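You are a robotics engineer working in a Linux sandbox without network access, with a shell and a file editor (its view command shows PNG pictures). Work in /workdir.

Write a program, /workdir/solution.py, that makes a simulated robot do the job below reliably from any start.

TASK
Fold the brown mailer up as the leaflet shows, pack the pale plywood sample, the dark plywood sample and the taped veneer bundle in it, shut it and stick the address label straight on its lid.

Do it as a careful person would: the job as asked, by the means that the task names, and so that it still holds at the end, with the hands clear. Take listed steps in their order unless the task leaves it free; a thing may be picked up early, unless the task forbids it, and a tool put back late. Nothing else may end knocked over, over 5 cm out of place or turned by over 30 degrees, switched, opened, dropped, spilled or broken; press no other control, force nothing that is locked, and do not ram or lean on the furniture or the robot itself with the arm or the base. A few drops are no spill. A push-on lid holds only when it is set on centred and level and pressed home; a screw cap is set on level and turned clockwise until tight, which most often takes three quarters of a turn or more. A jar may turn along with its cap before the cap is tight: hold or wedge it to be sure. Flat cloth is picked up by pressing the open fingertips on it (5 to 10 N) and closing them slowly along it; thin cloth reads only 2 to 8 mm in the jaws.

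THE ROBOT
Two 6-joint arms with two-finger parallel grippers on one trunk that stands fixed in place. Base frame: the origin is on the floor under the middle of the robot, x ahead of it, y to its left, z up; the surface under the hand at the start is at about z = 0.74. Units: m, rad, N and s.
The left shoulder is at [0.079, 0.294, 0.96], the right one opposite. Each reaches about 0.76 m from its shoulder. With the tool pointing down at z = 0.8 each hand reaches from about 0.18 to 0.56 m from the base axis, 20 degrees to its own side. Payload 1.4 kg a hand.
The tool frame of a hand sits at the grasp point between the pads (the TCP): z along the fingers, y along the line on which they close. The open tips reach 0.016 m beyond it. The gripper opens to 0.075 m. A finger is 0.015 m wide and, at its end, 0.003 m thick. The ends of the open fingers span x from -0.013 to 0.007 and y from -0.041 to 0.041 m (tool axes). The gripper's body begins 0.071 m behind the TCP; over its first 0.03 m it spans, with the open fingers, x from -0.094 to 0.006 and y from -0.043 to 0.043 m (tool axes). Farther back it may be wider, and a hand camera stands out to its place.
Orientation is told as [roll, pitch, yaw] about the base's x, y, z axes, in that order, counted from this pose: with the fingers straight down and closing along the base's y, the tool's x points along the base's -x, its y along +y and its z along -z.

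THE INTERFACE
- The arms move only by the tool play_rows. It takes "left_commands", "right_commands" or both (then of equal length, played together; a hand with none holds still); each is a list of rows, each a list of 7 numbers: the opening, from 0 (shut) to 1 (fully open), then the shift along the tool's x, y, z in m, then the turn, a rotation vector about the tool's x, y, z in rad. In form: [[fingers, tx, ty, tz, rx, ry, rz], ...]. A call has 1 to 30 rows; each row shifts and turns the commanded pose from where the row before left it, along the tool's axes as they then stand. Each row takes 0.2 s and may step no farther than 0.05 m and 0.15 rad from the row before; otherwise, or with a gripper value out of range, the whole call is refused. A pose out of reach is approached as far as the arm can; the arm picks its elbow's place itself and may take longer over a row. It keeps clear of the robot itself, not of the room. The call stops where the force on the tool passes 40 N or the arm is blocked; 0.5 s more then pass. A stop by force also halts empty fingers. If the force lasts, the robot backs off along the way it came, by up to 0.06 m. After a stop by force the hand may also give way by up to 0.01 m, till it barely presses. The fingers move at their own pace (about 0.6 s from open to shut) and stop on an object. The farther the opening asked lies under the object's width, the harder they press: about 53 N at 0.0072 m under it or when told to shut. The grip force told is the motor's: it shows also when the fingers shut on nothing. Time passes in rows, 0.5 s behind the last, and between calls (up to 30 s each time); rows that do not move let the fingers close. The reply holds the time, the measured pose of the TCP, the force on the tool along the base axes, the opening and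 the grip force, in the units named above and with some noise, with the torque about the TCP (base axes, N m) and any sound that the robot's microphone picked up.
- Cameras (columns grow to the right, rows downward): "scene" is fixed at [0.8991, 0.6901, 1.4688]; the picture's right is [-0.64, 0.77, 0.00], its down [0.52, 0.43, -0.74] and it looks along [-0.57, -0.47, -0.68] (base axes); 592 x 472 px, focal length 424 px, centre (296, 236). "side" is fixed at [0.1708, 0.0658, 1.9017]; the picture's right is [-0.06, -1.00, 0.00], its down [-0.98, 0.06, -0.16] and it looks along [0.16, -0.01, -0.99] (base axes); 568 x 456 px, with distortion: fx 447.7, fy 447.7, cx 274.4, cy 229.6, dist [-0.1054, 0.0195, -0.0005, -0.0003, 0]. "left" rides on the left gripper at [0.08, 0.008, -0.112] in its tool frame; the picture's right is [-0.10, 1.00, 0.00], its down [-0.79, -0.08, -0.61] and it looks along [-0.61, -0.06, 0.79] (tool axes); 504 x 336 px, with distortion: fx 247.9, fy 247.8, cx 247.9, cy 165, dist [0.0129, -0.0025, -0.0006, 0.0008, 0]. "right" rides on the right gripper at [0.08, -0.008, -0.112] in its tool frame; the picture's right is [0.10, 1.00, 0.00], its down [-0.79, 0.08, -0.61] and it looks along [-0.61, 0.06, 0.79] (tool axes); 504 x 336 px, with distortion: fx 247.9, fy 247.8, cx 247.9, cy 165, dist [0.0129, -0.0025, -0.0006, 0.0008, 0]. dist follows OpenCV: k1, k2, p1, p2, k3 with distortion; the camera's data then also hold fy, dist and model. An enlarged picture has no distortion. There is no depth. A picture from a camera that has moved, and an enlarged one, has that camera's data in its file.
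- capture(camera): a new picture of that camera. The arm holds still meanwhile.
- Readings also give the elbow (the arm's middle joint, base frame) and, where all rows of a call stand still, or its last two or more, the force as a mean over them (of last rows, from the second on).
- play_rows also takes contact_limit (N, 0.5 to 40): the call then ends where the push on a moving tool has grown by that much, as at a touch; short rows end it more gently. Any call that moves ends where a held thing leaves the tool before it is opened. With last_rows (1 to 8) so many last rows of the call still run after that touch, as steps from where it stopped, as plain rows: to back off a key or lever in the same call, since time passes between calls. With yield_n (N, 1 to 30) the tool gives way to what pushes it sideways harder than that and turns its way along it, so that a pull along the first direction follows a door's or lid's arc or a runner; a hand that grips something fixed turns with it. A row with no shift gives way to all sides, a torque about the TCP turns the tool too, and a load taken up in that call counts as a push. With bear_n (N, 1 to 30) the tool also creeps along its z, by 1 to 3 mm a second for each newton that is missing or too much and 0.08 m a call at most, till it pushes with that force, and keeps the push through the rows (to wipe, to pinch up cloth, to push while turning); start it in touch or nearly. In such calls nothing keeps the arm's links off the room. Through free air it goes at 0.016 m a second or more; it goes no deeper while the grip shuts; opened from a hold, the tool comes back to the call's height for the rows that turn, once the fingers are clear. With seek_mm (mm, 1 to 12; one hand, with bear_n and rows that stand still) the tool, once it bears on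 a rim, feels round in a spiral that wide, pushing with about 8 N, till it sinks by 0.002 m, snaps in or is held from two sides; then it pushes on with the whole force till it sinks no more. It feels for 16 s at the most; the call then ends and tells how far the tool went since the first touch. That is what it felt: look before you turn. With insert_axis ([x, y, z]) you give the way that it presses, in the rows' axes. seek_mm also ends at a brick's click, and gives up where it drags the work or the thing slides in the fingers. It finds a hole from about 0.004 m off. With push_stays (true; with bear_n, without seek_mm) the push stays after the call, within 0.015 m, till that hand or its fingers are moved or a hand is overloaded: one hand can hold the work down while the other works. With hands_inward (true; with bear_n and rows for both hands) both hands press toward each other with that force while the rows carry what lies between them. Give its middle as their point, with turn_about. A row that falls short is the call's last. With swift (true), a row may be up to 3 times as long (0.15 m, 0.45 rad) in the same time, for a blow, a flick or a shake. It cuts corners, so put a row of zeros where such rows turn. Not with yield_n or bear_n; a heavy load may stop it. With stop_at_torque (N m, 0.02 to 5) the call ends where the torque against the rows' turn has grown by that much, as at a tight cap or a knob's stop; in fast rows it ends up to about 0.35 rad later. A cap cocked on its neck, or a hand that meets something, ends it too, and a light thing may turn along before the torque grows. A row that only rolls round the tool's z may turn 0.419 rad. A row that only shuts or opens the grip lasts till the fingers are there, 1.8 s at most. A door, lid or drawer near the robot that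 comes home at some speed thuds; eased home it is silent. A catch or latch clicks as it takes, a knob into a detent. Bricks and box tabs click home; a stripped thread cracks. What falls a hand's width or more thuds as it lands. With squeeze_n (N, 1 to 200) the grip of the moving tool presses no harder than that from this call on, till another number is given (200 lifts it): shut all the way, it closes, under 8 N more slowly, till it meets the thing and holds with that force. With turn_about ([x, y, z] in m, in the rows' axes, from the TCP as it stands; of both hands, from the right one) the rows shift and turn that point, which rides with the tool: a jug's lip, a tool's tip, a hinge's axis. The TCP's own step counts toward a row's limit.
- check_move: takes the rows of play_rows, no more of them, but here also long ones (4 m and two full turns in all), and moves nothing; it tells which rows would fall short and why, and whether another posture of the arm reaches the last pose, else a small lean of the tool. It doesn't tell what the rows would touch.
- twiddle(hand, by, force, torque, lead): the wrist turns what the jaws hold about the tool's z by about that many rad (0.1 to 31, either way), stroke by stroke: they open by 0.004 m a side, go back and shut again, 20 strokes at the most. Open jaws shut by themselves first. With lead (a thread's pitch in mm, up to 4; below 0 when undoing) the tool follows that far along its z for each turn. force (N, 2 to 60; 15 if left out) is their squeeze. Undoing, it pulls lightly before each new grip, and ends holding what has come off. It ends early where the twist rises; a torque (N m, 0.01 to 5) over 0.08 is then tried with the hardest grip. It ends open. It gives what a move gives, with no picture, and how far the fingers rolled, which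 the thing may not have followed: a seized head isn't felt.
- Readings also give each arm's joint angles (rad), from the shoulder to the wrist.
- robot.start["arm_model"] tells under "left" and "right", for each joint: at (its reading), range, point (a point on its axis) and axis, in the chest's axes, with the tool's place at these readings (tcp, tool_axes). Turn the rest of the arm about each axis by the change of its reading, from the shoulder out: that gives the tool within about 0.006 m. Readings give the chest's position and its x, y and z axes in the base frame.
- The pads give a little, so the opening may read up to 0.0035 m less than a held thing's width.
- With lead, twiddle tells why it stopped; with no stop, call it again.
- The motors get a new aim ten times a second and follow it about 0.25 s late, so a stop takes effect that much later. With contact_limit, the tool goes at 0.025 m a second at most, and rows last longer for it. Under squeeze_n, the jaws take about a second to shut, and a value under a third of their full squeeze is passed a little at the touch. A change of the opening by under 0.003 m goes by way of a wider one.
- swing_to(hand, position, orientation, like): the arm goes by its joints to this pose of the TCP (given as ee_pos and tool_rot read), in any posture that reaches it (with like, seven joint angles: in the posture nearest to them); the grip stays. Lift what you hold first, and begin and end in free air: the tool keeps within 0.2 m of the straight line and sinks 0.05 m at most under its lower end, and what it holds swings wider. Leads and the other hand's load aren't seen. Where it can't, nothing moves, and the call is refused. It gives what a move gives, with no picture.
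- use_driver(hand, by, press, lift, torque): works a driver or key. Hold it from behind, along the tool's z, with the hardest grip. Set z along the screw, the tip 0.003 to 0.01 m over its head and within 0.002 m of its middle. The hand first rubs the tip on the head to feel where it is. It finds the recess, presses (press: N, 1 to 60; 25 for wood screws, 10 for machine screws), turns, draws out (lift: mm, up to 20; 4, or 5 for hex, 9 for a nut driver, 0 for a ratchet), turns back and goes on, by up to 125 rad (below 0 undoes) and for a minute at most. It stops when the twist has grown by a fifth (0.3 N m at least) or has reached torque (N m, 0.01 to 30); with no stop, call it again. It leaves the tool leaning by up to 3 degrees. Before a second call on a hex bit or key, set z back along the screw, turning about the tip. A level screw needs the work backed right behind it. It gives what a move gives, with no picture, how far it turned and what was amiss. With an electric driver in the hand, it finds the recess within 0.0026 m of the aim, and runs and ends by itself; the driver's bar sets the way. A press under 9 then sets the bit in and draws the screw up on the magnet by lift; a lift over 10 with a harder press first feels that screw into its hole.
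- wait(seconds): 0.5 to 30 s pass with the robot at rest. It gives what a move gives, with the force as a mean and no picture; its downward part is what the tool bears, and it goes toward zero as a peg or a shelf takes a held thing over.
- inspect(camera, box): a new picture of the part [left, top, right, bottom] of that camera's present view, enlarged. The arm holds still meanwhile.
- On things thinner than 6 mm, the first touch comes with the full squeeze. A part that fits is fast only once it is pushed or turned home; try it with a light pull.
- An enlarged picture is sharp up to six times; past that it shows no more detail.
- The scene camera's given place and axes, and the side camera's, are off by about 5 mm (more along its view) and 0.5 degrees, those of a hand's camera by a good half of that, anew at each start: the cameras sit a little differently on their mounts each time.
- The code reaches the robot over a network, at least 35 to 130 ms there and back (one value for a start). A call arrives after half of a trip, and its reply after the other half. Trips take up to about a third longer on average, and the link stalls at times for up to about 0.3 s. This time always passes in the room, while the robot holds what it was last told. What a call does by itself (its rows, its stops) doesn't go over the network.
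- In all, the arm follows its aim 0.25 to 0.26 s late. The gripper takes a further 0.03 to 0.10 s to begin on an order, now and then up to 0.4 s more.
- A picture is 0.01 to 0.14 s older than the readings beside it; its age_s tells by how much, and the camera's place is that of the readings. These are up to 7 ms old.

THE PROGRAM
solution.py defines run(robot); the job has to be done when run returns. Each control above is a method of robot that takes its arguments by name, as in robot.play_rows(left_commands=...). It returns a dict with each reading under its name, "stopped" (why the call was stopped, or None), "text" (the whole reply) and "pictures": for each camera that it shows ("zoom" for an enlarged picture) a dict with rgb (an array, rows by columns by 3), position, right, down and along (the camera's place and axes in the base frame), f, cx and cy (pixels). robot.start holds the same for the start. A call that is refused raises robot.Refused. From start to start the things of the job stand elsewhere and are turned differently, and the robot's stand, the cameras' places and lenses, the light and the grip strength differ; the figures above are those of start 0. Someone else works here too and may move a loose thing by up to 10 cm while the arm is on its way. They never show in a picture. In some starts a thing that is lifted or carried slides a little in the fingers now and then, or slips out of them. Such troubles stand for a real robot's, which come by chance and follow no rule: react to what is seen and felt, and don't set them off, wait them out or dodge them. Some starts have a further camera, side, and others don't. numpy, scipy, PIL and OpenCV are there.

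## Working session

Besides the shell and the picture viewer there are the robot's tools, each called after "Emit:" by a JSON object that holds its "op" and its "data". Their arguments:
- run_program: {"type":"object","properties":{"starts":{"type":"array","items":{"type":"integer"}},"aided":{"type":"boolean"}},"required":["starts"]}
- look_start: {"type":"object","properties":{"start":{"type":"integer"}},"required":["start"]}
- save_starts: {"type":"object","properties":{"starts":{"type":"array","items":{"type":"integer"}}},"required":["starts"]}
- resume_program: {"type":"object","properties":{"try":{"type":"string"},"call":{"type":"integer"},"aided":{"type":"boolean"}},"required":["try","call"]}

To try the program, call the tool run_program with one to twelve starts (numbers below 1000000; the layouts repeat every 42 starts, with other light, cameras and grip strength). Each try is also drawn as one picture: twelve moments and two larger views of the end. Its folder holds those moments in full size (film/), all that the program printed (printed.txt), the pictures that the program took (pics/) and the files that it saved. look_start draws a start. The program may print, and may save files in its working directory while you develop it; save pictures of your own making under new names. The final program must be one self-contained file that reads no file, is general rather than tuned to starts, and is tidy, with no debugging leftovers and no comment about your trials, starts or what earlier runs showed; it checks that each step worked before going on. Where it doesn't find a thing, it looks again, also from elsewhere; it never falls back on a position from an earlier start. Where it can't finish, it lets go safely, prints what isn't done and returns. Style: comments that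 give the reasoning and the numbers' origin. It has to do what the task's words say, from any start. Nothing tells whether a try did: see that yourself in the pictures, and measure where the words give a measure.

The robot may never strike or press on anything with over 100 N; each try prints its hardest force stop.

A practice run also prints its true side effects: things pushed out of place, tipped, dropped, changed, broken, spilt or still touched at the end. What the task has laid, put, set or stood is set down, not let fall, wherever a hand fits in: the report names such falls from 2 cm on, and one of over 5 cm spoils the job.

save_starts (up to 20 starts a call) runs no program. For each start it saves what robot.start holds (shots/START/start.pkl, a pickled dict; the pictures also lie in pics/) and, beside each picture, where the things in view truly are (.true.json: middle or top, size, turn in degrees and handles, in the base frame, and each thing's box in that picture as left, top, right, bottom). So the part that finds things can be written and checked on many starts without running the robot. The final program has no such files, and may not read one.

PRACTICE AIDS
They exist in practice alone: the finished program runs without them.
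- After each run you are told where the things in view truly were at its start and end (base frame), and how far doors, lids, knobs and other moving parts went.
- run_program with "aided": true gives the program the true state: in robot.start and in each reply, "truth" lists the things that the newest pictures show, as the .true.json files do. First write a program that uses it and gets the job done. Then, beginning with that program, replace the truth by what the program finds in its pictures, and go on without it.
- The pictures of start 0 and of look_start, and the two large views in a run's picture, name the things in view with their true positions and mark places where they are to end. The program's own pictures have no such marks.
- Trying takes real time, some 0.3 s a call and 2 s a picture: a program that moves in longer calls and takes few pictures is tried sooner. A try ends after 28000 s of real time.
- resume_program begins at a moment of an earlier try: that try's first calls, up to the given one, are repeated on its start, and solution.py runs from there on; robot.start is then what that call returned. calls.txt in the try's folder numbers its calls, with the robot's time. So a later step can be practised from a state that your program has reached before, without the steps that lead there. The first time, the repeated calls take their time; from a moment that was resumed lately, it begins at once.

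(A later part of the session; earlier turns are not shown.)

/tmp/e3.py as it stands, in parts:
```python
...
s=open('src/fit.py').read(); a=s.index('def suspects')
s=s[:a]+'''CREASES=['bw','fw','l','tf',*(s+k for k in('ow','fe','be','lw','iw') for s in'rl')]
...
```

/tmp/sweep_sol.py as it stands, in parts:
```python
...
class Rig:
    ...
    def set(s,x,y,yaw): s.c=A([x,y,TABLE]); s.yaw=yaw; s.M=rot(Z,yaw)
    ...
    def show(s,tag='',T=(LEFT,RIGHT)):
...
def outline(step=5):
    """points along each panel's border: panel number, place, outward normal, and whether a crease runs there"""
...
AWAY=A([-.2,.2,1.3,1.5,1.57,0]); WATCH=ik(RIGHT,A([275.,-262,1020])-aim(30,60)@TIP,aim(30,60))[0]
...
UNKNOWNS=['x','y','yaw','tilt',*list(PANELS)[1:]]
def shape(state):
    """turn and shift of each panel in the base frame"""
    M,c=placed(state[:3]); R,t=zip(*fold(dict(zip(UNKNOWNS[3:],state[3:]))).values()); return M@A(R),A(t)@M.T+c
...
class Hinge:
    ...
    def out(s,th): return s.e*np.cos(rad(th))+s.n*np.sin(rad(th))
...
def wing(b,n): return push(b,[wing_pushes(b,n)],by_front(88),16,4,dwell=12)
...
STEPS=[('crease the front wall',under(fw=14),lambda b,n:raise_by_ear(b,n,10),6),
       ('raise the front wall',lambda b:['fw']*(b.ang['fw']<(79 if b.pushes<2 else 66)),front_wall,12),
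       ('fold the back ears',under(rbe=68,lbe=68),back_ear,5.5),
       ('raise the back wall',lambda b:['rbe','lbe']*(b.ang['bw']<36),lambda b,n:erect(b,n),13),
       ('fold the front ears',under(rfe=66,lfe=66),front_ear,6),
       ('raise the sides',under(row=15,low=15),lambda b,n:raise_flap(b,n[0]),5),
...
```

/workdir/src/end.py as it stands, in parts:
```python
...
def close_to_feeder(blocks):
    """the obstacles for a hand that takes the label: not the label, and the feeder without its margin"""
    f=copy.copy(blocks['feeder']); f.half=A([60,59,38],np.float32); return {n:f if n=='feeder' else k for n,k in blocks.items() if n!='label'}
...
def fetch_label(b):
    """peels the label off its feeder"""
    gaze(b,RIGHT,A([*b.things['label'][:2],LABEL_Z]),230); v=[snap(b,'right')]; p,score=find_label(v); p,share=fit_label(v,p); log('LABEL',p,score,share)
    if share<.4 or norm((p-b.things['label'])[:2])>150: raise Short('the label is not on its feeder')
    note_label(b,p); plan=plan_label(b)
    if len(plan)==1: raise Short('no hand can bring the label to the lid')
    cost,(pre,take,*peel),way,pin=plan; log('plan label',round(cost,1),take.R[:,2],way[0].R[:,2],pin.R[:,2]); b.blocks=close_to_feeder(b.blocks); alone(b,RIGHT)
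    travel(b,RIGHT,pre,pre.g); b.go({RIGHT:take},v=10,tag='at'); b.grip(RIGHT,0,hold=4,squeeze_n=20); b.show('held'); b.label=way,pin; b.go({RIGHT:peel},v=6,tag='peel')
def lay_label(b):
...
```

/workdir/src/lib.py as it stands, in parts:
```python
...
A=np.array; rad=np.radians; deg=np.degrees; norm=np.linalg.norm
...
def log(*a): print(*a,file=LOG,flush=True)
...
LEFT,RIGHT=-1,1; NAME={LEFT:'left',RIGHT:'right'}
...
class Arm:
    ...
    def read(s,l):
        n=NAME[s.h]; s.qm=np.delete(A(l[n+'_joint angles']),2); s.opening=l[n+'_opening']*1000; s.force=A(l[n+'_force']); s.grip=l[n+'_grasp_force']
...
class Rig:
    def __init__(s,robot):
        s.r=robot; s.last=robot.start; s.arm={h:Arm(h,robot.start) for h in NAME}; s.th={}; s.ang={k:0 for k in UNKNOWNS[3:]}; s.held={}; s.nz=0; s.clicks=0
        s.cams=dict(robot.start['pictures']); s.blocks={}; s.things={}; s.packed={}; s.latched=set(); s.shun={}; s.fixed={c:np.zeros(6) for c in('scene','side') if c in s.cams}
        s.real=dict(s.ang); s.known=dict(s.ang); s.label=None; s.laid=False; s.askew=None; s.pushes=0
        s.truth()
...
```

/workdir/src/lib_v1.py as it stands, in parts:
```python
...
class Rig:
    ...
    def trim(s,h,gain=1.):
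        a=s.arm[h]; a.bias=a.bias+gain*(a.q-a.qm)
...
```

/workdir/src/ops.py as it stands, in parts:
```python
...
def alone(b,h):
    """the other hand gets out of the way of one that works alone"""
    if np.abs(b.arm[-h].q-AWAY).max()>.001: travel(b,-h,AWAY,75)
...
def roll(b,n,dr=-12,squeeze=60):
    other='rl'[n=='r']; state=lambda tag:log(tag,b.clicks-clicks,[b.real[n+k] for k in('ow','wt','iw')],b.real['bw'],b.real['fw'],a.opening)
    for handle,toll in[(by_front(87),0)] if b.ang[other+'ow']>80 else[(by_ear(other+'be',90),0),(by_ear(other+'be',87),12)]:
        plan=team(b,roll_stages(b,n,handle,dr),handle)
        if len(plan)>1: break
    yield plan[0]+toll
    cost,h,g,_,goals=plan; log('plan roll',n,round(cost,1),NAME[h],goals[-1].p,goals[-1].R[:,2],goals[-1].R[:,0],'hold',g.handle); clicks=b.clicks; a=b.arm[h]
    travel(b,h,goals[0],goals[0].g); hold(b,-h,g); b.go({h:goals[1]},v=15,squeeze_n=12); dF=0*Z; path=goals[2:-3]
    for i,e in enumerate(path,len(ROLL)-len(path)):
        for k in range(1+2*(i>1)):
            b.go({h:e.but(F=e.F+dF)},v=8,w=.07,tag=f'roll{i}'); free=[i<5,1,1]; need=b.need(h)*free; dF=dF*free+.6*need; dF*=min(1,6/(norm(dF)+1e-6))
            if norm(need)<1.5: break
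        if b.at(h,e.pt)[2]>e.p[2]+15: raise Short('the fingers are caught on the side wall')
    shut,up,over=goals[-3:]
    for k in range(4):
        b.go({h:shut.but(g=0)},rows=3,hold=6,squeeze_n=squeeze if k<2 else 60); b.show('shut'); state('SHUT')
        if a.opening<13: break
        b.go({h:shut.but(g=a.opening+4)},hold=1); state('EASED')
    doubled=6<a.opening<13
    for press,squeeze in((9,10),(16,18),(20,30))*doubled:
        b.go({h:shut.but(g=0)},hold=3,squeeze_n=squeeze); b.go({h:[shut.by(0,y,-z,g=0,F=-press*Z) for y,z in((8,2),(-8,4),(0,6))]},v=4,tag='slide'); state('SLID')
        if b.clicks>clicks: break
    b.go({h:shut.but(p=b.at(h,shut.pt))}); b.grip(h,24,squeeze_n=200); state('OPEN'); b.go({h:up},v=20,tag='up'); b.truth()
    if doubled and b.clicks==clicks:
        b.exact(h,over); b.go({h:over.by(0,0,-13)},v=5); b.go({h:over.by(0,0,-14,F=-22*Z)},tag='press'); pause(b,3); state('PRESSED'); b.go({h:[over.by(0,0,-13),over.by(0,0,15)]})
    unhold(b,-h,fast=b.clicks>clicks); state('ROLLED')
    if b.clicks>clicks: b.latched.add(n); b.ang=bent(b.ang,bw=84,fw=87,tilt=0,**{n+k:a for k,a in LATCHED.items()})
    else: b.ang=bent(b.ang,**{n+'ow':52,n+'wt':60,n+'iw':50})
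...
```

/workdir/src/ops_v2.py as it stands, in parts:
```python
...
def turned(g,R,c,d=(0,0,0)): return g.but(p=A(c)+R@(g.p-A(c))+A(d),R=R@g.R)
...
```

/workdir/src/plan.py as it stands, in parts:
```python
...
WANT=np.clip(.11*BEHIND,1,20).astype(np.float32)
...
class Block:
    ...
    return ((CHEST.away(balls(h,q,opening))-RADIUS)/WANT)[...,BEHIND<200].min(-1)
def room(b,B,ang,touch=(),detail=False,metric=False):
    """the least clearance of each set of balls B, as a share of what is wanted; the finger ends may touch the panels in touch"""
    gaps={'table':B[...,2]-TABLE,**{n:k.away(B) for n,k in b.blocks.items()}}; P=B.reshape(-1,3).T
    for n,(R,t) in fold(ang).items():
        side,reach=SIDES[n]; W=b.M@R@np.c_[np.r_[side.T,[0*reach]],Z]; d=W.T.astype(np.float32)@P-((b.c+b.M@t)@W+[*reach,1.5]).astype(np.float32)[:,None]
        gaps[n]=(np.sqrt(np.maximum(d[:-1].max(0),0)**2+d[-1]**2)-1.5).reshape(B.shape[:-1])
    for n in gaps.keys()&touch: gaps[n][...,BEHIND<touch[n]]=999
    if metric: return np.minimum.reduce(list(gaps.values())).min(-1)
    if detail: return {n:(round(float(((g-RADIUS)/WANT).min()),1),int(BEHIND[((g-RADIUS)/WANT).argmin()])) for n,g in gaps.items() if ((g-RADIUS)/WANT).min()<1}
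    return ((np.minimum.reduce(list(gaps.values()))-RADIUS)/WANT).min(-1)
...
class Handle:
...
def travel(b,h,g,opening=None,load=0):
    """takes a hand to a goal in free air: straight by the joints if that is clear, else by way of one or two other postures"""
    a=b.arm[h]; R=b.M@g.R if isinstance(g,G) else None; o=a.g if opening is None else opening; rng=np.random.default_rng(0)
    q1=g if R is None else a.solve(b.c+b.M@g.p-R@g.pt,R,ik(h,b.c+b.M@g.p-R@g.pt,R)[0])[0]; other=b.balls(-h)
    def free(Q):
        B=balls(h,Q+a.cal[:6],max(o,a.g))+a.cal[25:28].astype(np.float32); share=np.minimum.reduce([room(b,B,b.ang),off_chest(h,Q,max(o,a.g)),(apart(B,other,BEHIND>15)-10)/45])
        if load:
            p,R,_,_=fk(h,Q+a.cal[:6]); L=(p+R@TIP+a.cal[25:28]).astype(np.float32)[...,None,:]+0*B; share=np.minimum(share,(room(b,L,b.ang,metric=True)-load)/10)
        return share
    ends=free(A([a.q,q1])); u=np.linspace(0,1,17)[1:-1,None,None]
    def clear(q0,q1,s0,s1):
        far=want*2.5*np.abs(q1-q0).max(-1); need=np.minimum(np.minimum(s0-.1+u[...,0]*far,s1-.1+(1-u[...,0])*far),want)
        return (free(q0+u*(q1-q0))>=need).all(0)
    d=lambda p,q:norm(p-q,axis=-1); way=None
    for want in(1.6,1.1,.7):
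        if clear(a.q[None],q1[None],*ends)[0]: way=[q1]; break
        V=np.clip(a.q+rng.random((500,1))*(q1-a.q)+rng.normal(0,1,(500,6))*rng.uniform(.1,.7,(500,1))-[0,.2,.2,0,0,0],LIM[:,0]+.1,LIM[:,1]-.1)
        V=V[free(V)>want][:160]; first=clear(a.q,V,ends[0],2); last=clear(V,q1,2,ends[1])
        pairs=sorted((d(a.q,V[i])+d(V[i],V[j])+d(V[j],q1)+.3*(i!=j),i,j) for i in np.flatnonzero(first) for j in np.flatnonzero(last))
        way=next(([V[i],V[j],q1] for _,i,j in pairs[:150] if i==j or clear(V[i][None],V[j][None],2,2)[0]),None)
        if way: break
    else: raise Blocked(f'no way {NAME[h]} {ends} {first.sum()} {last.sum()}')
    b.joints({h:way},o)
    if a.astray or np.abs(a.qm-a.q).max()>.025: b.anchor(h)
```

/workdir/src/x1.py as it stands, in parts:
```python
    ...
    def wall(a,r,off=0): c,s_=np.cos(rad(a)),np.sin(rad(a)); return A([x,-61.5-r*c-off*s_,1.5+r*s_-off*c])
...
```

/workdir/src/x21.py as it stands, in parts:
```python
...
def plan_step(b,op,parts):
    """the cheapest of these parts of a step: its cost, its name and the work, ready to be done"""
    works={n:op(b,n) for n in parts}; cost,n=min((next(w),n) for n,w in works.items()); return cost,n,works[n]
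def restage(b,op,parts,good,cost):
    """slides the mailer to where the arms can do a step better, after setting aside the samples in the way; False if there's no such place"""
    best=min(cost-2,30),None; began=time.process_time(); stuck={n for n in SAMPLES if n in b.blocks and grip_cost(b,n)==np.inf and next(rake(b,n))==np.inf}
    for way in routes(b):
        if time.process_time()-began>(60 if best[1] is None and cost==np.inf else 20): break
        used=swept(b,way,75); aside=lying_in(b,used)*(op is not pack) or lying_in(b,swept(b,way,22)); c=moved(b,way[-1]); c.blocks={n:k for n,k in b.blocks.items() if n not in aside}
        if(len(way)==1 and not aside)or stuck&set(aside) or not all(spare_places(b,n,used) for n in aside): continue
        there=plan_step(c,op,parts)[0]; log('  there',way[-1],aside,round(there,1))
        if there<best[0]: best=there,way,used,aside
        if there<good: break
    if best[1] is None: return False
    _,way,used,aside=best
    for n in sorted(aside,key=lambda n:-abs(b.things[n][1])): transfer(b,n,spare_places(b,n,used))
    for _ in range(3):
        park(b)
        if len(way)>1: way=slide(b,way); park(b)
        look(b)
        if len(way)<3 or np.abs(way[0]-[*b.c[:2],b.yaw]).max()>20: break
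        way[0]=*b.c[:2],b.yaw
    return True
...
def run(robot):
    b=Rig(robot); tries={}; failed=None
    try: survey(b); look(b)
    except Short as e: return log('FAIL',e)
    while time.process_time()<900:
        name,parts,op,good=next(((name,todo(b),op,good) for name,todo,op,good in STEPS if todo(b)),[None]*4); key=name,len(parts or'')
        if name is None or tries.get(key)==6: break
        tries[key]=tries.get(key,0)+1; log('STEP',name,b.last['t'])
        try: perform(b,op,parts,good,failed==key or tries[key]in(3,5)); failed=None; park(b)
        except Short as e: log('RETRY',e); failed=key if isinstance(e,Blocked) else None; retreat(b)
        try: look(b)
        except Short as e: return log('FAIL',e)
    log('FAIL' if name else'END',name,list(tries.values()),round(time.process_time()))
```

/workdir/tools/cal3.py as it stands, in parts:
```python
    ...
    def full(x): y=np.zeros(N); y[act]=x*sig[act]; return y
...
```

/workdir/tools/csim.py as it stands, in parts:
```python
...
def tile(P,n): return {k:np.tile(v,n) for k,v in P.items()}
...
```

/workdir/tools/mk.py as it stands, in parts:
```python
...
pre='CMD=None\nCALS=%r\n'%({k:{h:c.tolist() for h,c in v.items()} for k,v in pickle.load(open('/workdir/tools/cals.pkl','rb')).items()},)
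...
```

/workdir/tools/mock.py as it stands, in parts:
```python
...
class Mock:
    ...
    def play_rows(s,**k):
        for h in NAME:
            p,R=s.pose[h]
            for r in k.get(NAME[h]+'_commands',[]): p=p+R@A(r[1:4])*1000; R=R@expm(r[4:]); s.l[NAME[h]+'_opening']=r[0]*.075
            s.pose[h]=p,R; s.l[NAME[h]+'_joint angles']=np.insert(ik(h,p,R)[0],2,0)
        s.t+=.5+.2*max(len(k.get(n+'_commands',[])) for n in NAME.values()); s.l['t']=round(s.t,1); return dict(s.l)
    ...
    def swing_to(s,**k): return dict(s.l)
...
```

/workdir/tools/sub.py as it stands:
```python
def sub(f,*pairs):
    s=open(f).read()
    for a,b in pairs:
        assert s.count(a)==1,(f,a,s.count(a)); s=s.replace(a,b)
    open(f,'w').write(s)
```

```bash
cd /workdir; export OMP_NUM_THREADS=1; cp src/x21.py src/x22.py; cp src/ops.py src/ops_v13.py; cp src/plan.py src/plan_v3.py; cp src/end.py src/end_v7.py; cat > /tmp/e.py <<'E'
exec(open('tools/sub.py').read())
sub('src/plan.py',("def room(b,B,ang,touch=(),detail=False,metric=False):","def room(b,B,ang,touch=(),detail=False,metric=False,WANT=WANT):"),
 ("    def free(Q):","    def free(Q,least):"),("share=np.minimum.reduce([room(b,B,b.ang),off_chest","share=np.minimum.reduce([room(b,B,b.ang,WANT=np.maximum(WANT,least)),off_chest"),
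 ("    ends=free(A([a.q,q1])); u=","    u="),("(free(q0+u*(q1-q0))>=need)","(free(q0+u*(q1-q0),least)>=need)"),
 ("    for want in(1.6,1.1,.7):\n","    for want,least in((2.6,9),(1.6,9),(1.1,9),(.7,9),(.7,1))[not b.wary:]:\n        ends=free(A([a.q,q1]),least)\n"),("V[free(V)>want]","V[free(V,least)>want]"))
sub('src/lib.py',("s.pushes=0","s.pushes=0; s.wary=False"))
sub('src/end.py',("b.blocks=close_to_feeder(b.blocks); alone(b,RIGHT)\n    travel(b,RIGHT,pre,pre.g);","b.blocks=dict(close_to_feeder(b.blocks),label=Block(b.blocks['label'].c,p[2],[*LABEL[:2],1])); alone(b,RIGHT)\n    travel(b,RIGHT,pre,pre.g); del b.blocks['label'];"))
sub('src/ops.py',("in((9,10),(16,18),(20,30))*doubled","in((12,10),(21,12),(27,16),(27,10))*doubled"))
sub('src/x22.py',("there=plan_step(c,op,parts)[0];","there=plan_step(c,op,parts)[0]+max(0,len(way)-8)/2;"),("log('STEP',name,b.last['t'])","log('STEP',name,b.last['t']); b.wary=tries[key]>1"))
E
python3 /tmp/e.py; python3 tools/mk.py x22; grep -n "^LABEL\|LABEL=\|SAMPLE=\|HELD" src/see.py src/geo.py src/vis.py src/fit.py | cut -c1-200; cat src/geo.py; (SHOW=FAIL,RETRY,END python3 tools/mock.py 29 > /tmp/o29.txt 2>&1 &) ; (STOP=0 SHOW=FAIL,RETRY,END python3 tools/mock.py 25 > /tmp/o25.txt 2>&1 &)
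```

```text
src/see.py:33:SAMPLE=A([50,24,9.]); LABEL=A([33,45,0.]); LABEL_Z=815.
src/see.py:71:    v=P[:,1]+HELD; bend=rad(x[6])/90*v; L=np.c_[P[:,0],v*np.sinc(bend/np.pi),-v*bend/2]
src/see.py:73:HELD=32
# ---- blank model (mm, box frame; origin on the table under the middle of the base) ----
def _mirror(half): return half+[(-x,y) for x,y in half[::-1]]
def _arc(cx,cy,r,a,b,n=4): return [(cx+r*np.cos(t),cy+r*np.sin(t)) for t in rad(np.linspace(a,b,n))]
PANELS={
 'base':(None,None,None,_mirror([(103.3,-61.5),(103.3,61.5)])),
 'fw':('base',(0,-61.5),(0,-1),_mirror([(0,-114.6),(7.8,-117.8),(11,-125.6),(101.2,-125.6),(101.2,-61.5)])[:-1]),
 'bw':('base',(0,61.5),(0,1),_mirror([(101.2,61.5),(101.2,124.3)])),
 'l':('bw',(0,124.3),(0,1),_mirror([(93.4,124.3),(93.4,244.2)])),
 'tf':('l',(0,244.2),(0,1),_mirror([(88.2,244.2)]+_arc(65.2,280.2,23,0,90))),
}
for _n,_s in (('r',1),('l',-1)):
    _m=lambda P,t=1:[(_s*x,t*y) for x,y in P]
    _ear=[(100,66),(154.6,66),(158.6,70),(158.6,107.6),(133.4,121.2),(100,123.6)]
    PANELS[_n+'fe']=('fw',(_s*100,0),(_s,0),_m(_ear,-1))
    PANELS[_n+'be']=('bw',(_s*100,0),(_s,0),_m(_ear))
    PANELS[_n+'ow']=('base',(_s*103.3,0),(_s,0),_m([(103.3,-63.2),(166.3,-63.2),(166.3,63.2),(103.3,63.2)]))
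    PANELS[_n+'wt']=(_n+'ow',(_s*166.3,0),(_s,0),_m([(166.3,-59),(173.1,-59),(173.1,59),(166.3,59)]))
    PANELS[_n+'iw']=(_n+'wt',(_s*173.1,0),(_s,0),_m([(173.1,-58.8),(235.8,-56.2),(235.8,56.2),(173.1,58.8)]))
    PANELS[_n+'lw']=('l',(_s*92,0),(_s,0),_m([(92,238.8),(147,220),(147,178.8),(132.6,155.6),(120.6,140.8),(110.6,133.6),(100.6,129.6),(92,128.4)]))
def fold(ang):
    """rotation and shift that take each flat panel's points to where they are at these crease angles"""
    return _fold(tuple(ang.items()))
@lru_cache(4096)
def _fold(angles):
    T={}; ang=dict(angles)
    for n,(par,at,out,_) in PANELS.items():
        if par is None: R=rot(-X,ang.get('tilt',0)); h=A([0,61.5,1.5]); T[n]=R,h-R@h; continue
        h=A([at[0],at[1],1.5]); R=rot([out[1],-out[0],0],ang.get(n,0)); Rp,tp=T[par]
        T[n]=(Rp@R,Rp@(h-R@h)+tp)
    return T
def on(ang,n,x,y,z=1.5): R,t=fold(ang)[n]; return R@A([x,y,z])+t
```

```bash
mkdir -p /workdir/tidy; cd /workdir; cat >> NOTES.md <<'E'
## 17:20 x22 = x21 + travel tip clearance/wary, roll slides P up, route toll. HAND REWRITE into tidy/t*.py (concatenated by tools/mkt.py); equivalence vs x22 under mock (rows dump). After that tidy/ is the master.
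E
cat > tidy/t0_arm.py <<'E'
"""Folds the mailer, packs the three samples, shuts the lid and sticks the address label on it.

Survey  The flat blank is found in the fixed cameras. Its known outline then serves as a calibration target for each
        arm, whose readings are some degrees off. The samples, the label and all else on the table are mapped.
Look    After every step a hinged model of the mailer is fitted to the pictures, which gives its pose and the angle of
        every crease. The next step is the first one in STEPS that these angles show to be undone, so a step that
        failed or came undone is done again.
Plan    A step is a generator: it plans, yields a cost (0 is ideal, infinite is impossible) and moves when it is
        resumed. Where the cost is high, the mailer is first slid to a place where the arms do better.
Move    The arms are soft, so a force is made by commanding each joint beyond its goal by torque / stiffness.

Units: mm, degrees, N and seconds; joint angles and rotation vectors are in rad, joint torques in N m.
Frames: hand goals are given in the mailer's frame, whose origin lies on the table under the middle of the mailer's
base, with x to its right wall, y to its lid and z up. A pose on the table is (x, y, yaw) in the robot's base frame.
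Letters: p is a position, R a rotation matrix, q six joint angles; capitals like P and Q hold many of them.
"""
import copy
import re
import time
from functools import lru_cache

import cv2
import numpy as np
from numpy import array, degrees as deg, radians as rad
from numpy.linalg import norm
from scipy.sparse import coo_matrix
from scipy.sparse.csgraph import dijkstra
from scipy.spatial.transform import Rotation

X, Y, Z = np.eye(3)
BOTH_WAYS = np.r_[np.eye(3), -np.eye(3)]
TABLE = 740.0  # height of the table top, as the task gives it
LEFT, RIGHT = -1, 1  # -hand is the other hand
NAME = {LEFT: "left", RIGHT: "right"}


class Trouble(Exception):
    """A step can't go on as planned."""


class Blocked(Trouble):
    """An arm doesn't get where it should."""


class Stopped(Blocked):
    """The robot ended a move by itself: too much force, or a held thing left the jaws."""


def unit(v):
    v = array(v, float)
    return v / norm(v)


def expm(rotation_vector):
    return cv2.Rodrigues(array(rotation_vector, float))[0]


def logm(R):
    return Rotation.from_matrix(R).as_rotvec()


def rot(axis, angle):
    return expm(unit(axis) * rad(angle))


def frame(z, x):
    """Axes with this z, and with x as near to the given one as that allows."""
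    z, x = unit(z), array(x, float)
    x = unit(x - z * (z @ x))
    return np.stack([x, np.cross(z, x), z], 1)


def aim(tilt, azimuth, roll=0):
    """Axes of a tool that points toward azimuth, at tilt from straight down; at roll 0 its camera is underneath."""
    def pointing(a):
        return array([np.sin(rad(a)) * np.cos(rad(azimuth)), np.sin(rad(a)) * np.sin(rad(azimuth)), -np.cos(rad(a))])

    return frame(pointing(tilt), pointing(tilt - 90)) @ rot(Z, roll)


# ======================================================================================================================
# The arms
# ======================================================================================================================

# The chain in robot.start["arm_model"], in closed form. The third of the seven readings is always 0 and is left out.
UPPER_ARM, FOREARM, WRIST_LINK = 264.0, 252.3, 73.5
KINK = 0.2405  # the forearm's offset at the elbow
WRIST = array([44.0, 0, 167.0])  # the TCP from the centre of the wrist, in tool axes
LIMITS = array([[-2.583, 3.019], [-1.536, 2.059], [0.035, 3.054], [-1.536, 1.536], [0.035, 3.107], [-2.059, 2.059]])
TIP = array([2.0, 0, 15])  # the middle between the finger tips from the TCP, in tool axes

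# Each servo is a spring with friction. The links and gears bend as well, which the readings don't show.
SERVO = array([80, 80, 80, 10, 10, 10.0])  # N m per rad
FRICTION = rad([0.24, 0.68, 0.42, 0.3, 0.4, 0.4])  # a joint comes to rest this far behind its command
GIVE = array([0.001, 0.001, 0.0008, 0.006, 0.006, 0.006])  # rad per N m

# The errors behind the readings, which the survey learns for each arm: 6 joint zeros, 6 sags per N m of the arm's own
# weight, 6 backlashes, 5 link lengths, 2 tilts and 3 shifts of the shoulder, 3 turns and 3 shifts of the hand's camera.
# USUAL is what this make of arm has on average. SPREAD follows the task's "some millimetres and 2 to 6 degrees".
USUAL = np.r_[[0] * 6, 0, 0.0009, 0.0005, 0.005, 0.005, 0, rad([-0.13, -0.04, -0.01, 0, -0.07, -0.04]), [0] * 16]
SPREAD = np.r_[rad([2, 1.5, 1.5, 2.5, 1.5, 4]), 0, 0.001, 0.001, 0.005, 0.005, 0, rad([0.06] * 6), [2] * 5,
               rad([0.5, 0.5]), 12, 12, 4, rad([0.25] * 3), 3, 3, 3]
ZEROS, SHIFT = slice(0, 6), slice(25, 28)


def shoulder(hand):
    return array([60, -300 * hand, 960.0])


def fk(hand, q):
    """For joint angles q[..., 6]: the TCP, the tool's axes, a point on each joint's axis, and these axes."""
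    q1, q2, q3, q4, q5, q6 = np.moveaxis(q[..., None], -2, 0)
    outward = X * np.cos(hand * q1) + Y * np.sin(hand * q1)
    across = Y * np.cos(hand * q1) - X * np.sin(hand * q1)

    def link(angle):
        return outward * np.sin(angle) + Z * np.cos(angle)

    pitch = q2 + q3 + q4
    p0 = shoulder(hand) + 0 * outward
    p1 = p0 + 20 * outward
    p2 = p1 + UPPER_ARM * link(q2)
    p3 = p2 + FOREARM * link(q2 + q3 - KINK)
    wrist = p3 + WRIST_LINK * link(pitch)
    x = link(pitch + np.pi / 2)
    y = across * np.sin(q5) - hand * link(pitch) * np.cos(q5)
    z = hand * across * np.cos(q5) + link(pitch) * np.sin(q5)
    R = np.stack([x * np.cos(q6) + hand * y * np.sin(q6), y * np.cos(q6) - hand * x * np.sin(q6), z], -1)
    points = np.stack([p0, p1, p2, p3, wrist, wrist], -2)
    axes = np.stack([hand * Z + 0 * outward, across, across, across, hand * x, hand * z], -2)
    return wrist + R @ WRIST, R, points, axes


def to_limits(q):
    return np.minimum(q - LIMITS[:, 0], LIMITS[:, 1] - q).min(-1)


def ik(hand, p, R):
    """Joint angles for TCP poses p[..., 3], R[..., 3, 3], and the margin to a joint's end (below 0: out of reach)."""
    def dot(a, b):
        return (a * b).sum(-1)

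    wrist = p - R @ WRIST - shoulder(hand)
    azimuth = np.arctan2(wrist[..., 1], wrist[..., 0])
    outward = np.stack([np.cos(azimuth), np.sin(azimuth), 0 * azimuth], -1)
    x, z = R[..., 0], R[..., 2]
    sideways = np.arcsin(np.clip(dot(z, np.cross(Z, outward)), -1, 1))
    pitch = np.arctan2(dot(z, outward), z[..., 2]) % (2 * np.pi)
    normal = -outward * np.cos(pitch)[..., None] + Z * np.sin(pitch)[..., None]
    roll = np.arctan2(dot(x, np.cross(normal, z)), -dot(x, normal))
    reach = dot(wrist, outward) - 20 - WRIST_LINK * np.sin(pitch)
    height = wrist[..., 2] - WRIST_LINK * np.cos(pitch)
    cosine = (reach * reach + height * height - UPPER_ARM * UPPER_ARM - FOREARM * FOREARM) / (2 * UPPER_ARM * FOREARM)
    elbow = np.arccos(np.clip(cosine, -1, 1))
    q2 = np.arctan2(reach, height) - np.arctan2(FOREARM * np.sin(elbow), UPPER_ARM + FOREARM * np.cos(elbow))
    q = np.stack([hand * azimuth, q2, elbow + KINK, pitch - q2 - elbow - KINK, np.pi / 2 - hand * sideways,
                  hand * roll], -1)
    return q, np.minimum(to_limits(q), 2 * (0.97 - cosine))  # an elbow within 14 degrees of straight is at its end


def mount(hand):
    """Axes and place of a hand's camera in the tool frame, as the task gives them."""
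    return frame([-0.609, hand * 0.0597, 0.791], [hand * 0.0975, 0.9952, 0]), array([80, -8.0 * hand, -111.6])


def weight(points, axes, gripper):
    """The torque of the arm's own weight about each joint. The masses (kg) are rough: the learnt sags scale them."""
    centres = array([points[0], (points[1] + points[2]) / 2, (points[2] + points[3]) / 2, points[4], points[4],
                     gripper])
    loads = array([0, 1.2, 1, 0.5, 0, 0.9]) * 0.00981
    carried = np.cumsum(loads[::-1])[::-1]
    lever = np.cumsum((centres * loads[:, None])[::-1], 0)[::-1] - points * carried[:, None]
    return lever[:, 0] * axes[:, 1] - lever[:, 1] * axes[:, 0]


def true_pose(hand, q, play, cal):
    """Where the tool truly is at readings q, given the errors cal; play tells which way each joint last turned."""
    p, R, points, axes = fk(hand, q)
    sag = cal[6:12] * weight(points, axes, p + R @ [-44, 0, -90.0])
    p, R, points, axes = fk(hand, q + cal[ZEROS] + sag + cal[12:18] * play / FRICTION)
    links = points[1:5] - points[:4]
    p = p + cal[18:22] @ (links / norm(links, axis=1)[:, None]) + cal[22] * axes[1]
    tilt = expm([cal[23], cal[24], 0])
    return points[0] + tilt @ (p - points[0]) + cal[SHIFT], tilt @ R


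def true_camera(hand, q, play, cal):
    p, R = true_pose(hand, q, play, cal)
    axes, place = mount(hand)
    return R @ expm(cal[28:31]) @ axes, p + R @ (place + cal[31:34])


class Goal:
    """What a hand is to do: its tool point `point` at p with axes R, its jaws this far apart, pressing with force."""

    handle = None  # the Handle that this goal grips, if any

    def __init__(self, p, R, jaws=0, force=(0, 0, 0), point=TIP):
        self.p, self.R, self.jaws = array(p, float), R, jaws
        self.force, self.point = array(force, float), array(point, float)

    def but(self, **changes):
        return Goal(**dict(dict(p=self.p, R=self.R, jaws=self.jaws, force=self.force, point=self.point), **changes))

    def by(self, *shift, **changes):
        return self.but(p=self.p + array(shift), **changes)

    def tips(self):
        return self.p + self.R @ (TIP - self.point)


class Arm:
    """One arm: its readings, its learnt errors and what it was last told.

    q is the posture that is wanted, and command is q with the offsets for friction (play), force and trim. bend is
    what the force bends the links by. An arm is astray when its commanded pose isn't known.
    """

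    def __init__(self, hand, reply):
        self.hand = hand
        self.cal = USUAL.copy()
        self.doubt = np.eye(len(USUAL))  # the covariance of cal, in units of SPREAD
        self.astray = False
        self.read(reply)
        self.jaws = self.opening
        self.rest()

    def read(self, reply):
        self.measured = np.delete(array(reply[NAME[self.hand] + "_joint angles"]), 2)
        self.opening = reply[NAME[self.hand] + "_opening"] * 1000

    def rest(self):
        """Takes the measured posture for the wanted one."""
        self.q, self.command = self.measured.copy(), self.measured.copy()
        self.play, self.bend, self.trim = np.zeros((3, 6))
        self.force, self.point = np.zeros(3), TIP

    def state(self):
        return {key: getattr(self, key) for key in ("q", "command", "play", "bend", "trim", "force", "point", "jaws")}

    def pose(self, q):
        return true_pose(self.hand, q, self.play, self.cal)

    def solve(self, p, R, q=None):
        """The readings that truly put the TCP at p, R (base frame), and their margin; q is a posture near by."""
        if q is None:
            q = ik(self.hand, p, R)[0]
        for _ in range(2):
            p_true, R_true = self.pose(q)
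            p_read, R_read, _, _ = fk(self.hand, q)
            q, margin = ik(self.hand, p + p_read - p_true, R @ R_true.T @ R_read)
        return q, margin

    def balls_at(self, q, jaws):
        return balls(self.hand, q + self.cal[ZEROS], jaws) + self.cal[SHIFT].astype(np.float32)


class Rig:
    """The robot, and what is known of the table and the job."""

    def __init__(self, robot):
        self.robot = robot
        self.last = robot.start  # the newest readings
        self.arm = {hand: Arm(hand, robot.start) for hand in NAME}
        self.cameras = dict(robot.start["pictures"])
        self.fixed = {name: np.zeros(6) for name in ("scene", "side") if name in self.cameras}  # their learnt errors
        self.angles = {name: 0 for name in UNKNOWNS[3:]}  # the creases as they are believed to be
        self.seen = dict(self.angles)  # and as they were last seen
        self.things = {}  # poses of the samples and the label
        self.blocks = {}  # what the hands must keep clear of, besides the table and the mailer
        self.held = {}  # for a hand that grips a handle: that handle and the angles before
        self.shunned = {}  # added cost of the grips on an ear that have slipped
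        self.wary = False  # whether the hands travel with extra room
        self.clicks = 0
        self.front_pushes = 0
        self.latched = set()  # the sides whose tabs are home
        self.packed = {}  # places of the samples in the mailer
        self.label_plan = None  # how the label will be laid, while the right hand holds it
        self.label_laid = False
        self.label_askew = None  # its angle on the lid, once it has been seen there
        self.set_pose(400, 0, -90)

    # ---- frames ----

    def set_pose(self, x, y, yaw):
        self.origin, self.yaw, self.axes = array([x, y, TABLE]), yaw, rot(Z, yaw)

    def pose(self):
        return array([*self.origin[:2], self.yaw])

    def moved(self, pose):
        """A copy to plan with, in which the mailer has this pose."""
        rig = copy.copy(self)
        rig.set_pose(*pose)
        return rig

    def posed(self, **angles):
        """A copy to plan with, in which the mailer has these angles."""
        rig = copy.copy(self)
        rig.angles = bent(self.angles, **angles)
        return rig

    def to_base(self, p):
        return self.origin + self.axes @ p

    def to_mailer(self, p):
        return self.axes.T @ (p - self.origin)

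    def base_pose(self, x, y, yaw):
        return (*self.to_base([x, y, 0])[:2], self.yaw + yaw)

    def into(self, goal, pose):
        """A goal that is given in the frame of a thing at this pose, in the mailer's frame."""
        turn = self.axes.T @ rot(Z, pose[2])
        return goal.but(p=self.to_mailer([*pose[:2], TABLE]) + turn @ goal.p, R=turn @ goal.R, force=turn @ goal.force)

    # ---- where the hands are ----

    def at(self, hand, point=TIP):
        arm = self.arm[hand]
        p, R = arm.pose(arm.measured - arm.bend)
        return self.to_mailer(p + R @ point)

    def tool_axes(self, hand):
        arm = self.arm[hand]
        return self.axes.T @ arm.pose(arm.measured - arm.bend)[1]

    def goal(self, hand, point=TIP):
        arm = self.arm[hand]
        p, R = arm.pose(arm.q)
        return Goal(self.to_mailer(p + R @ point), self.axes.T @ R, arm.jaws, self.axes.T @ arm.force, point)

    def solve(self, hand, goal):
        R = self.axes @ goal.R
        return self.arm[hand].solve(self.to_base(goal.p) - R @ goal.point, R)

    def balls(self, hand):
        arm = self.arm[hand]
        return arm.balls_at(arm.q, arm.jaws)

    def missing_force(self, hand):
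        """The further force that would bring the tool point to its goal, if the card gave 1.5 mm per N."""
        arm = self.arm[hand]
        p, R, points, axes = fk(hand, arm.q)
        jacobian = np.cross(axes, p + R @ arm.point - points)
        compliance = jacobian.T @ (jacobian / SERVO[:, None]) / 1000 + 1.5 * np.eye(3)
        lag = self.goal(hand, arm.point).p - self.at(hand, arm.point)
        return self.axes.T @ np.linalg.solve(compliance, self.axes @ lag)

    # ---- moving ----

    def go(self, goals, step=40, turn=0.12, rows=1, hold=0, tries=1, **options):
        """Moves hands in straight lines through their goals, given as {hand: goal or list of goals}.

        A row covers at most step mm, turn rad and 5 N. Each leg has at least `rows` rows, and `hold` still rows come
        last. A move that the robot stops is taken up again `tries` times. The options go to play_rows.
        """
        goals = {hand: way if isinstance(way, list) else [way] for hand, way in goals.items()}
        states = {hand: [self.arm[hand].state()] for hand in goals}
        for i in range(max(map(len, goals.values()))):
            legs = {hand: Leg(self, hand, states[hand][-1], way[min(i, len(way) - 1)]) for hand, way in goals.items()}
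            count = max(rows, *(leg.rows(step, turn) for leg in legs.values()))
            for hand, leg in legs.items():
                for j in range(1, count + 1):
                    states[hand].append(leg.state(j / count, states[hand][-1]))
        pressing = {hand: self.goal(hand, arm.point) for hand, arm in self.arm.items()
                    if hand not in goals and arm.force.any()}
        try:
            self.play({hand: way[1:] + way[-1:] * hold for hand, way in states.items()}, **options)
        except Stopped:
            # Card that folds away between the jaws is also told as leaving the tool; that uses a quarter of a try.
            if tries > 0 and "left the tool" in self.last["text"]:
                tries += 0.75
            if tries < 1:
                raise
            if pressing:  # a stop takes the force off both hands
                self.go(pressing, tries=0.9)
            for hand, way in goals.items():
                goals[hand] = way[int(np.argmin([norm(goal.p - self.at(hand, goal.point)) for goal in way])):]
            self.go(goals, step=step * 0.7, turn=turn, hold=hold, tries=tries - 1, **options)

    def go_exactly(self, hand, goal, within=1.2, **options):
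        """Goes to a goal in free air, and trims off what friction leaves till both finger tips are this near."""
        self.go({hand: goal}, **options)
        arm = self.arm[hand]
        for _ in range(4):
            tips = (TIP + Y * arm.jaws / 2, TIP - Y * arm.jaws / 2)
            if max(norm(self.at(hand, tip) - self.goal(hand, tip).p) for tip in tips) < within:
                break
            lag = np.clip(arm.q - arm.measured, -0.02, 0.02)
            self.play({hand: [dict(arm.state(), trim=arm.trim + lag, command=arm.command + lag)]})

    def grip(self, hand, jaws, hold=1, **options):
        self.go({hand: self.goal(hand, self.arm[hand].point).but(jaws=jaws)}, hold=hold, **options)

    def go_by_joints(self, postures, jaws=None):
        """Moves hands through postures, given as {hand: q or list of q}, at 0.1 rad a row."""
        states = {}
        for hand, way in postures.items():
            arm = self.arm[hand]
            before, play = arm.q, arm.play
            free = dict(force=np.zeros(3), bend=np.zeros(6), trim=np.zeros(6), point=TIP,
                        jaws=arm.jaws if jaws is None else jaws)
            for end in np.atleast_2d(way):
                play = np.clip(play + 2 * (end - before), -FRICTION, FRICTION)
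                for q in np.linspace(before, end, int(np.ceil(np.abs(end - before).max() / 0.1)) + 1)[1:]:
                    states.setdefault(hand, []).append(dict(free, q=q, command=q + play, play=play))
                before = end
        if states:
            count = max(map(len, states.values()))
            self.play({hand: way + way[-1:] * (count - len(way)) for hand, way in states.items()})

    def wait(self, seconds):
        if seconds:
            self.last = {**self.last, **self.robot.wait(seconds=seconds)}

    def anchor(self, hand):
        """Rows are relative. After one that fell short, a swing to the present command makes that known again."""
        arm = self.arm[hand]
        p, R, _, _ = fk(hand, arm.command)
        orientation = Rotation.from_matrix(R @ np.diag([-1, 1, -1])).as_euler("xyz")
        try:
            reply = self.robot.swing_to(hand=NAME[hand], position=list(p / 1000), orientation=list(orientation),
                                        like=list(np.insert(arm.command, 2, 0)))
        except self.robot.Refused:
            reply = {}
        self.last = {**self.last, **reply}
        arm.read(self.last)
        arm.astray = not reply
        if arm.astray:
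            arm.rest()

    def reset(self):
        for hand, arm in self.arm.items():
            arm.rest()
            self.anchor(hand)

    def play(self, states, **options):
        """Plays lists of arm states ({hand: states}, of equal length) as rows of play_rows."""
        steps = [{hand: self.arm[hand].state() for hand in states}]
        for i in range(len(next(iter(states.values())))):
            before = steps[-1]
            ends = [(fk(hand, before[hand]["command"]), fk(hand, way[i]["command"])) for hand, way in states.items()]
            # A row may step 50 mm and 0.15 rad; a longer one is split.
            count = int(np.ceil(max(max(norm(b[0] - a[0]) / 48, norm(logm(a[1].T @ b[1])) / 0.145, 1e-3)
                                    for a, b in ends)))
            for j in range(1, count + 1):
                steps.append({hand: dict(way[i], command=before[hand]["command"]
                                         + (way[i]["command"] - before[hand]["command"]) * j / count)
                              for hand, way in states.items()})
        for first in range(1, len(steps), 30):  # a call takes 30 rows
            text = self.send(steps[first:first + 30], **options)
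            short = re.findall(r"(left|right) hand out of reach.*?row (\d+).*?short by ([\d.]+) m", text)
            if short:
                last = first + min(int(row) for _, row, _ in short) - 1
                return self.fell_short(steps[last - 1], steps[last], short)

    def send(self, steps, **options):
        """One call of play_rows; gives the text of its reply."""
        rows = {NAME[hand] + "_commands": [] for hand in steps[0]}
        for step in steps:
            for hand, state in step.items():
                arm = self.arm[hand]
                (p, R, _, _), (p_next, R_next, _, _) = fk(hand, arm.command), fk(hand, state["command"])
                opening = float(np.clip(state["jaws"] / 75, 0, 1))
                rows[NAME[hand] + "_commands"].append([opening, *(R.T @ (p_next - p) / 1000), *logm(R.T @ R_next)])
                vars(arm).update(state)
        try:
            self.last = self.robot.play_rows(**rows, **options)
        except self.robot.Refused as refusal:
            self.reset()
            raise Blocked("a move was refused") from refusal
        text = self.last["text"]
        self.clicks += "click" in text
        for arm in self.arm.values():
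            arm.read(self.last)
        if "commanded pose is now" in text:
            self.reset()
            self.last["text"] = text
            raise Stopped("a held thing left the jaws" if "left the tool" in text else "a hand met too much force")
        return text

    def fell_short(self, before, last, short):
        """A row out of reach ends its call. That is no harm where the command only leads the hand to make a force."""
        for hand in last:
            arm = self.arm[hand]
            vars(arm).update(last[hand])
            lack = max([float(metres) * 1000 for name, _, metres in short if name == NAME[hand]], default=0)
            length = norm(fk(hand, arm.command)[0] - fk(hand, before[hand]["command"])[0])
            arm.command = arm.command + (before[hand]["command"] - arm.command) * min(1, lack / (length + 1e-6))
            arm.astray = arm.astray or lack > 0
        if all(norm(self.arm[hand].force) > 3 for hand in last):
            return
        for hand in last:
            if self.arm[hand].astray:
                self.arm[hand].rest()
                self.anchor(hand)
        raise Blocked("a hand fell short of its goal")


class Leg:
    """A straight stretch of one hand, from an arm's state to a goal."""

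    def __init__(self, rig, hand, start, goal):
        self.arm, self.start, self.goal = rig.arm[hand], start, goal
        p, self.R = self.arm.pose(start["q"])
        self.p = p + self.R @ goal.point
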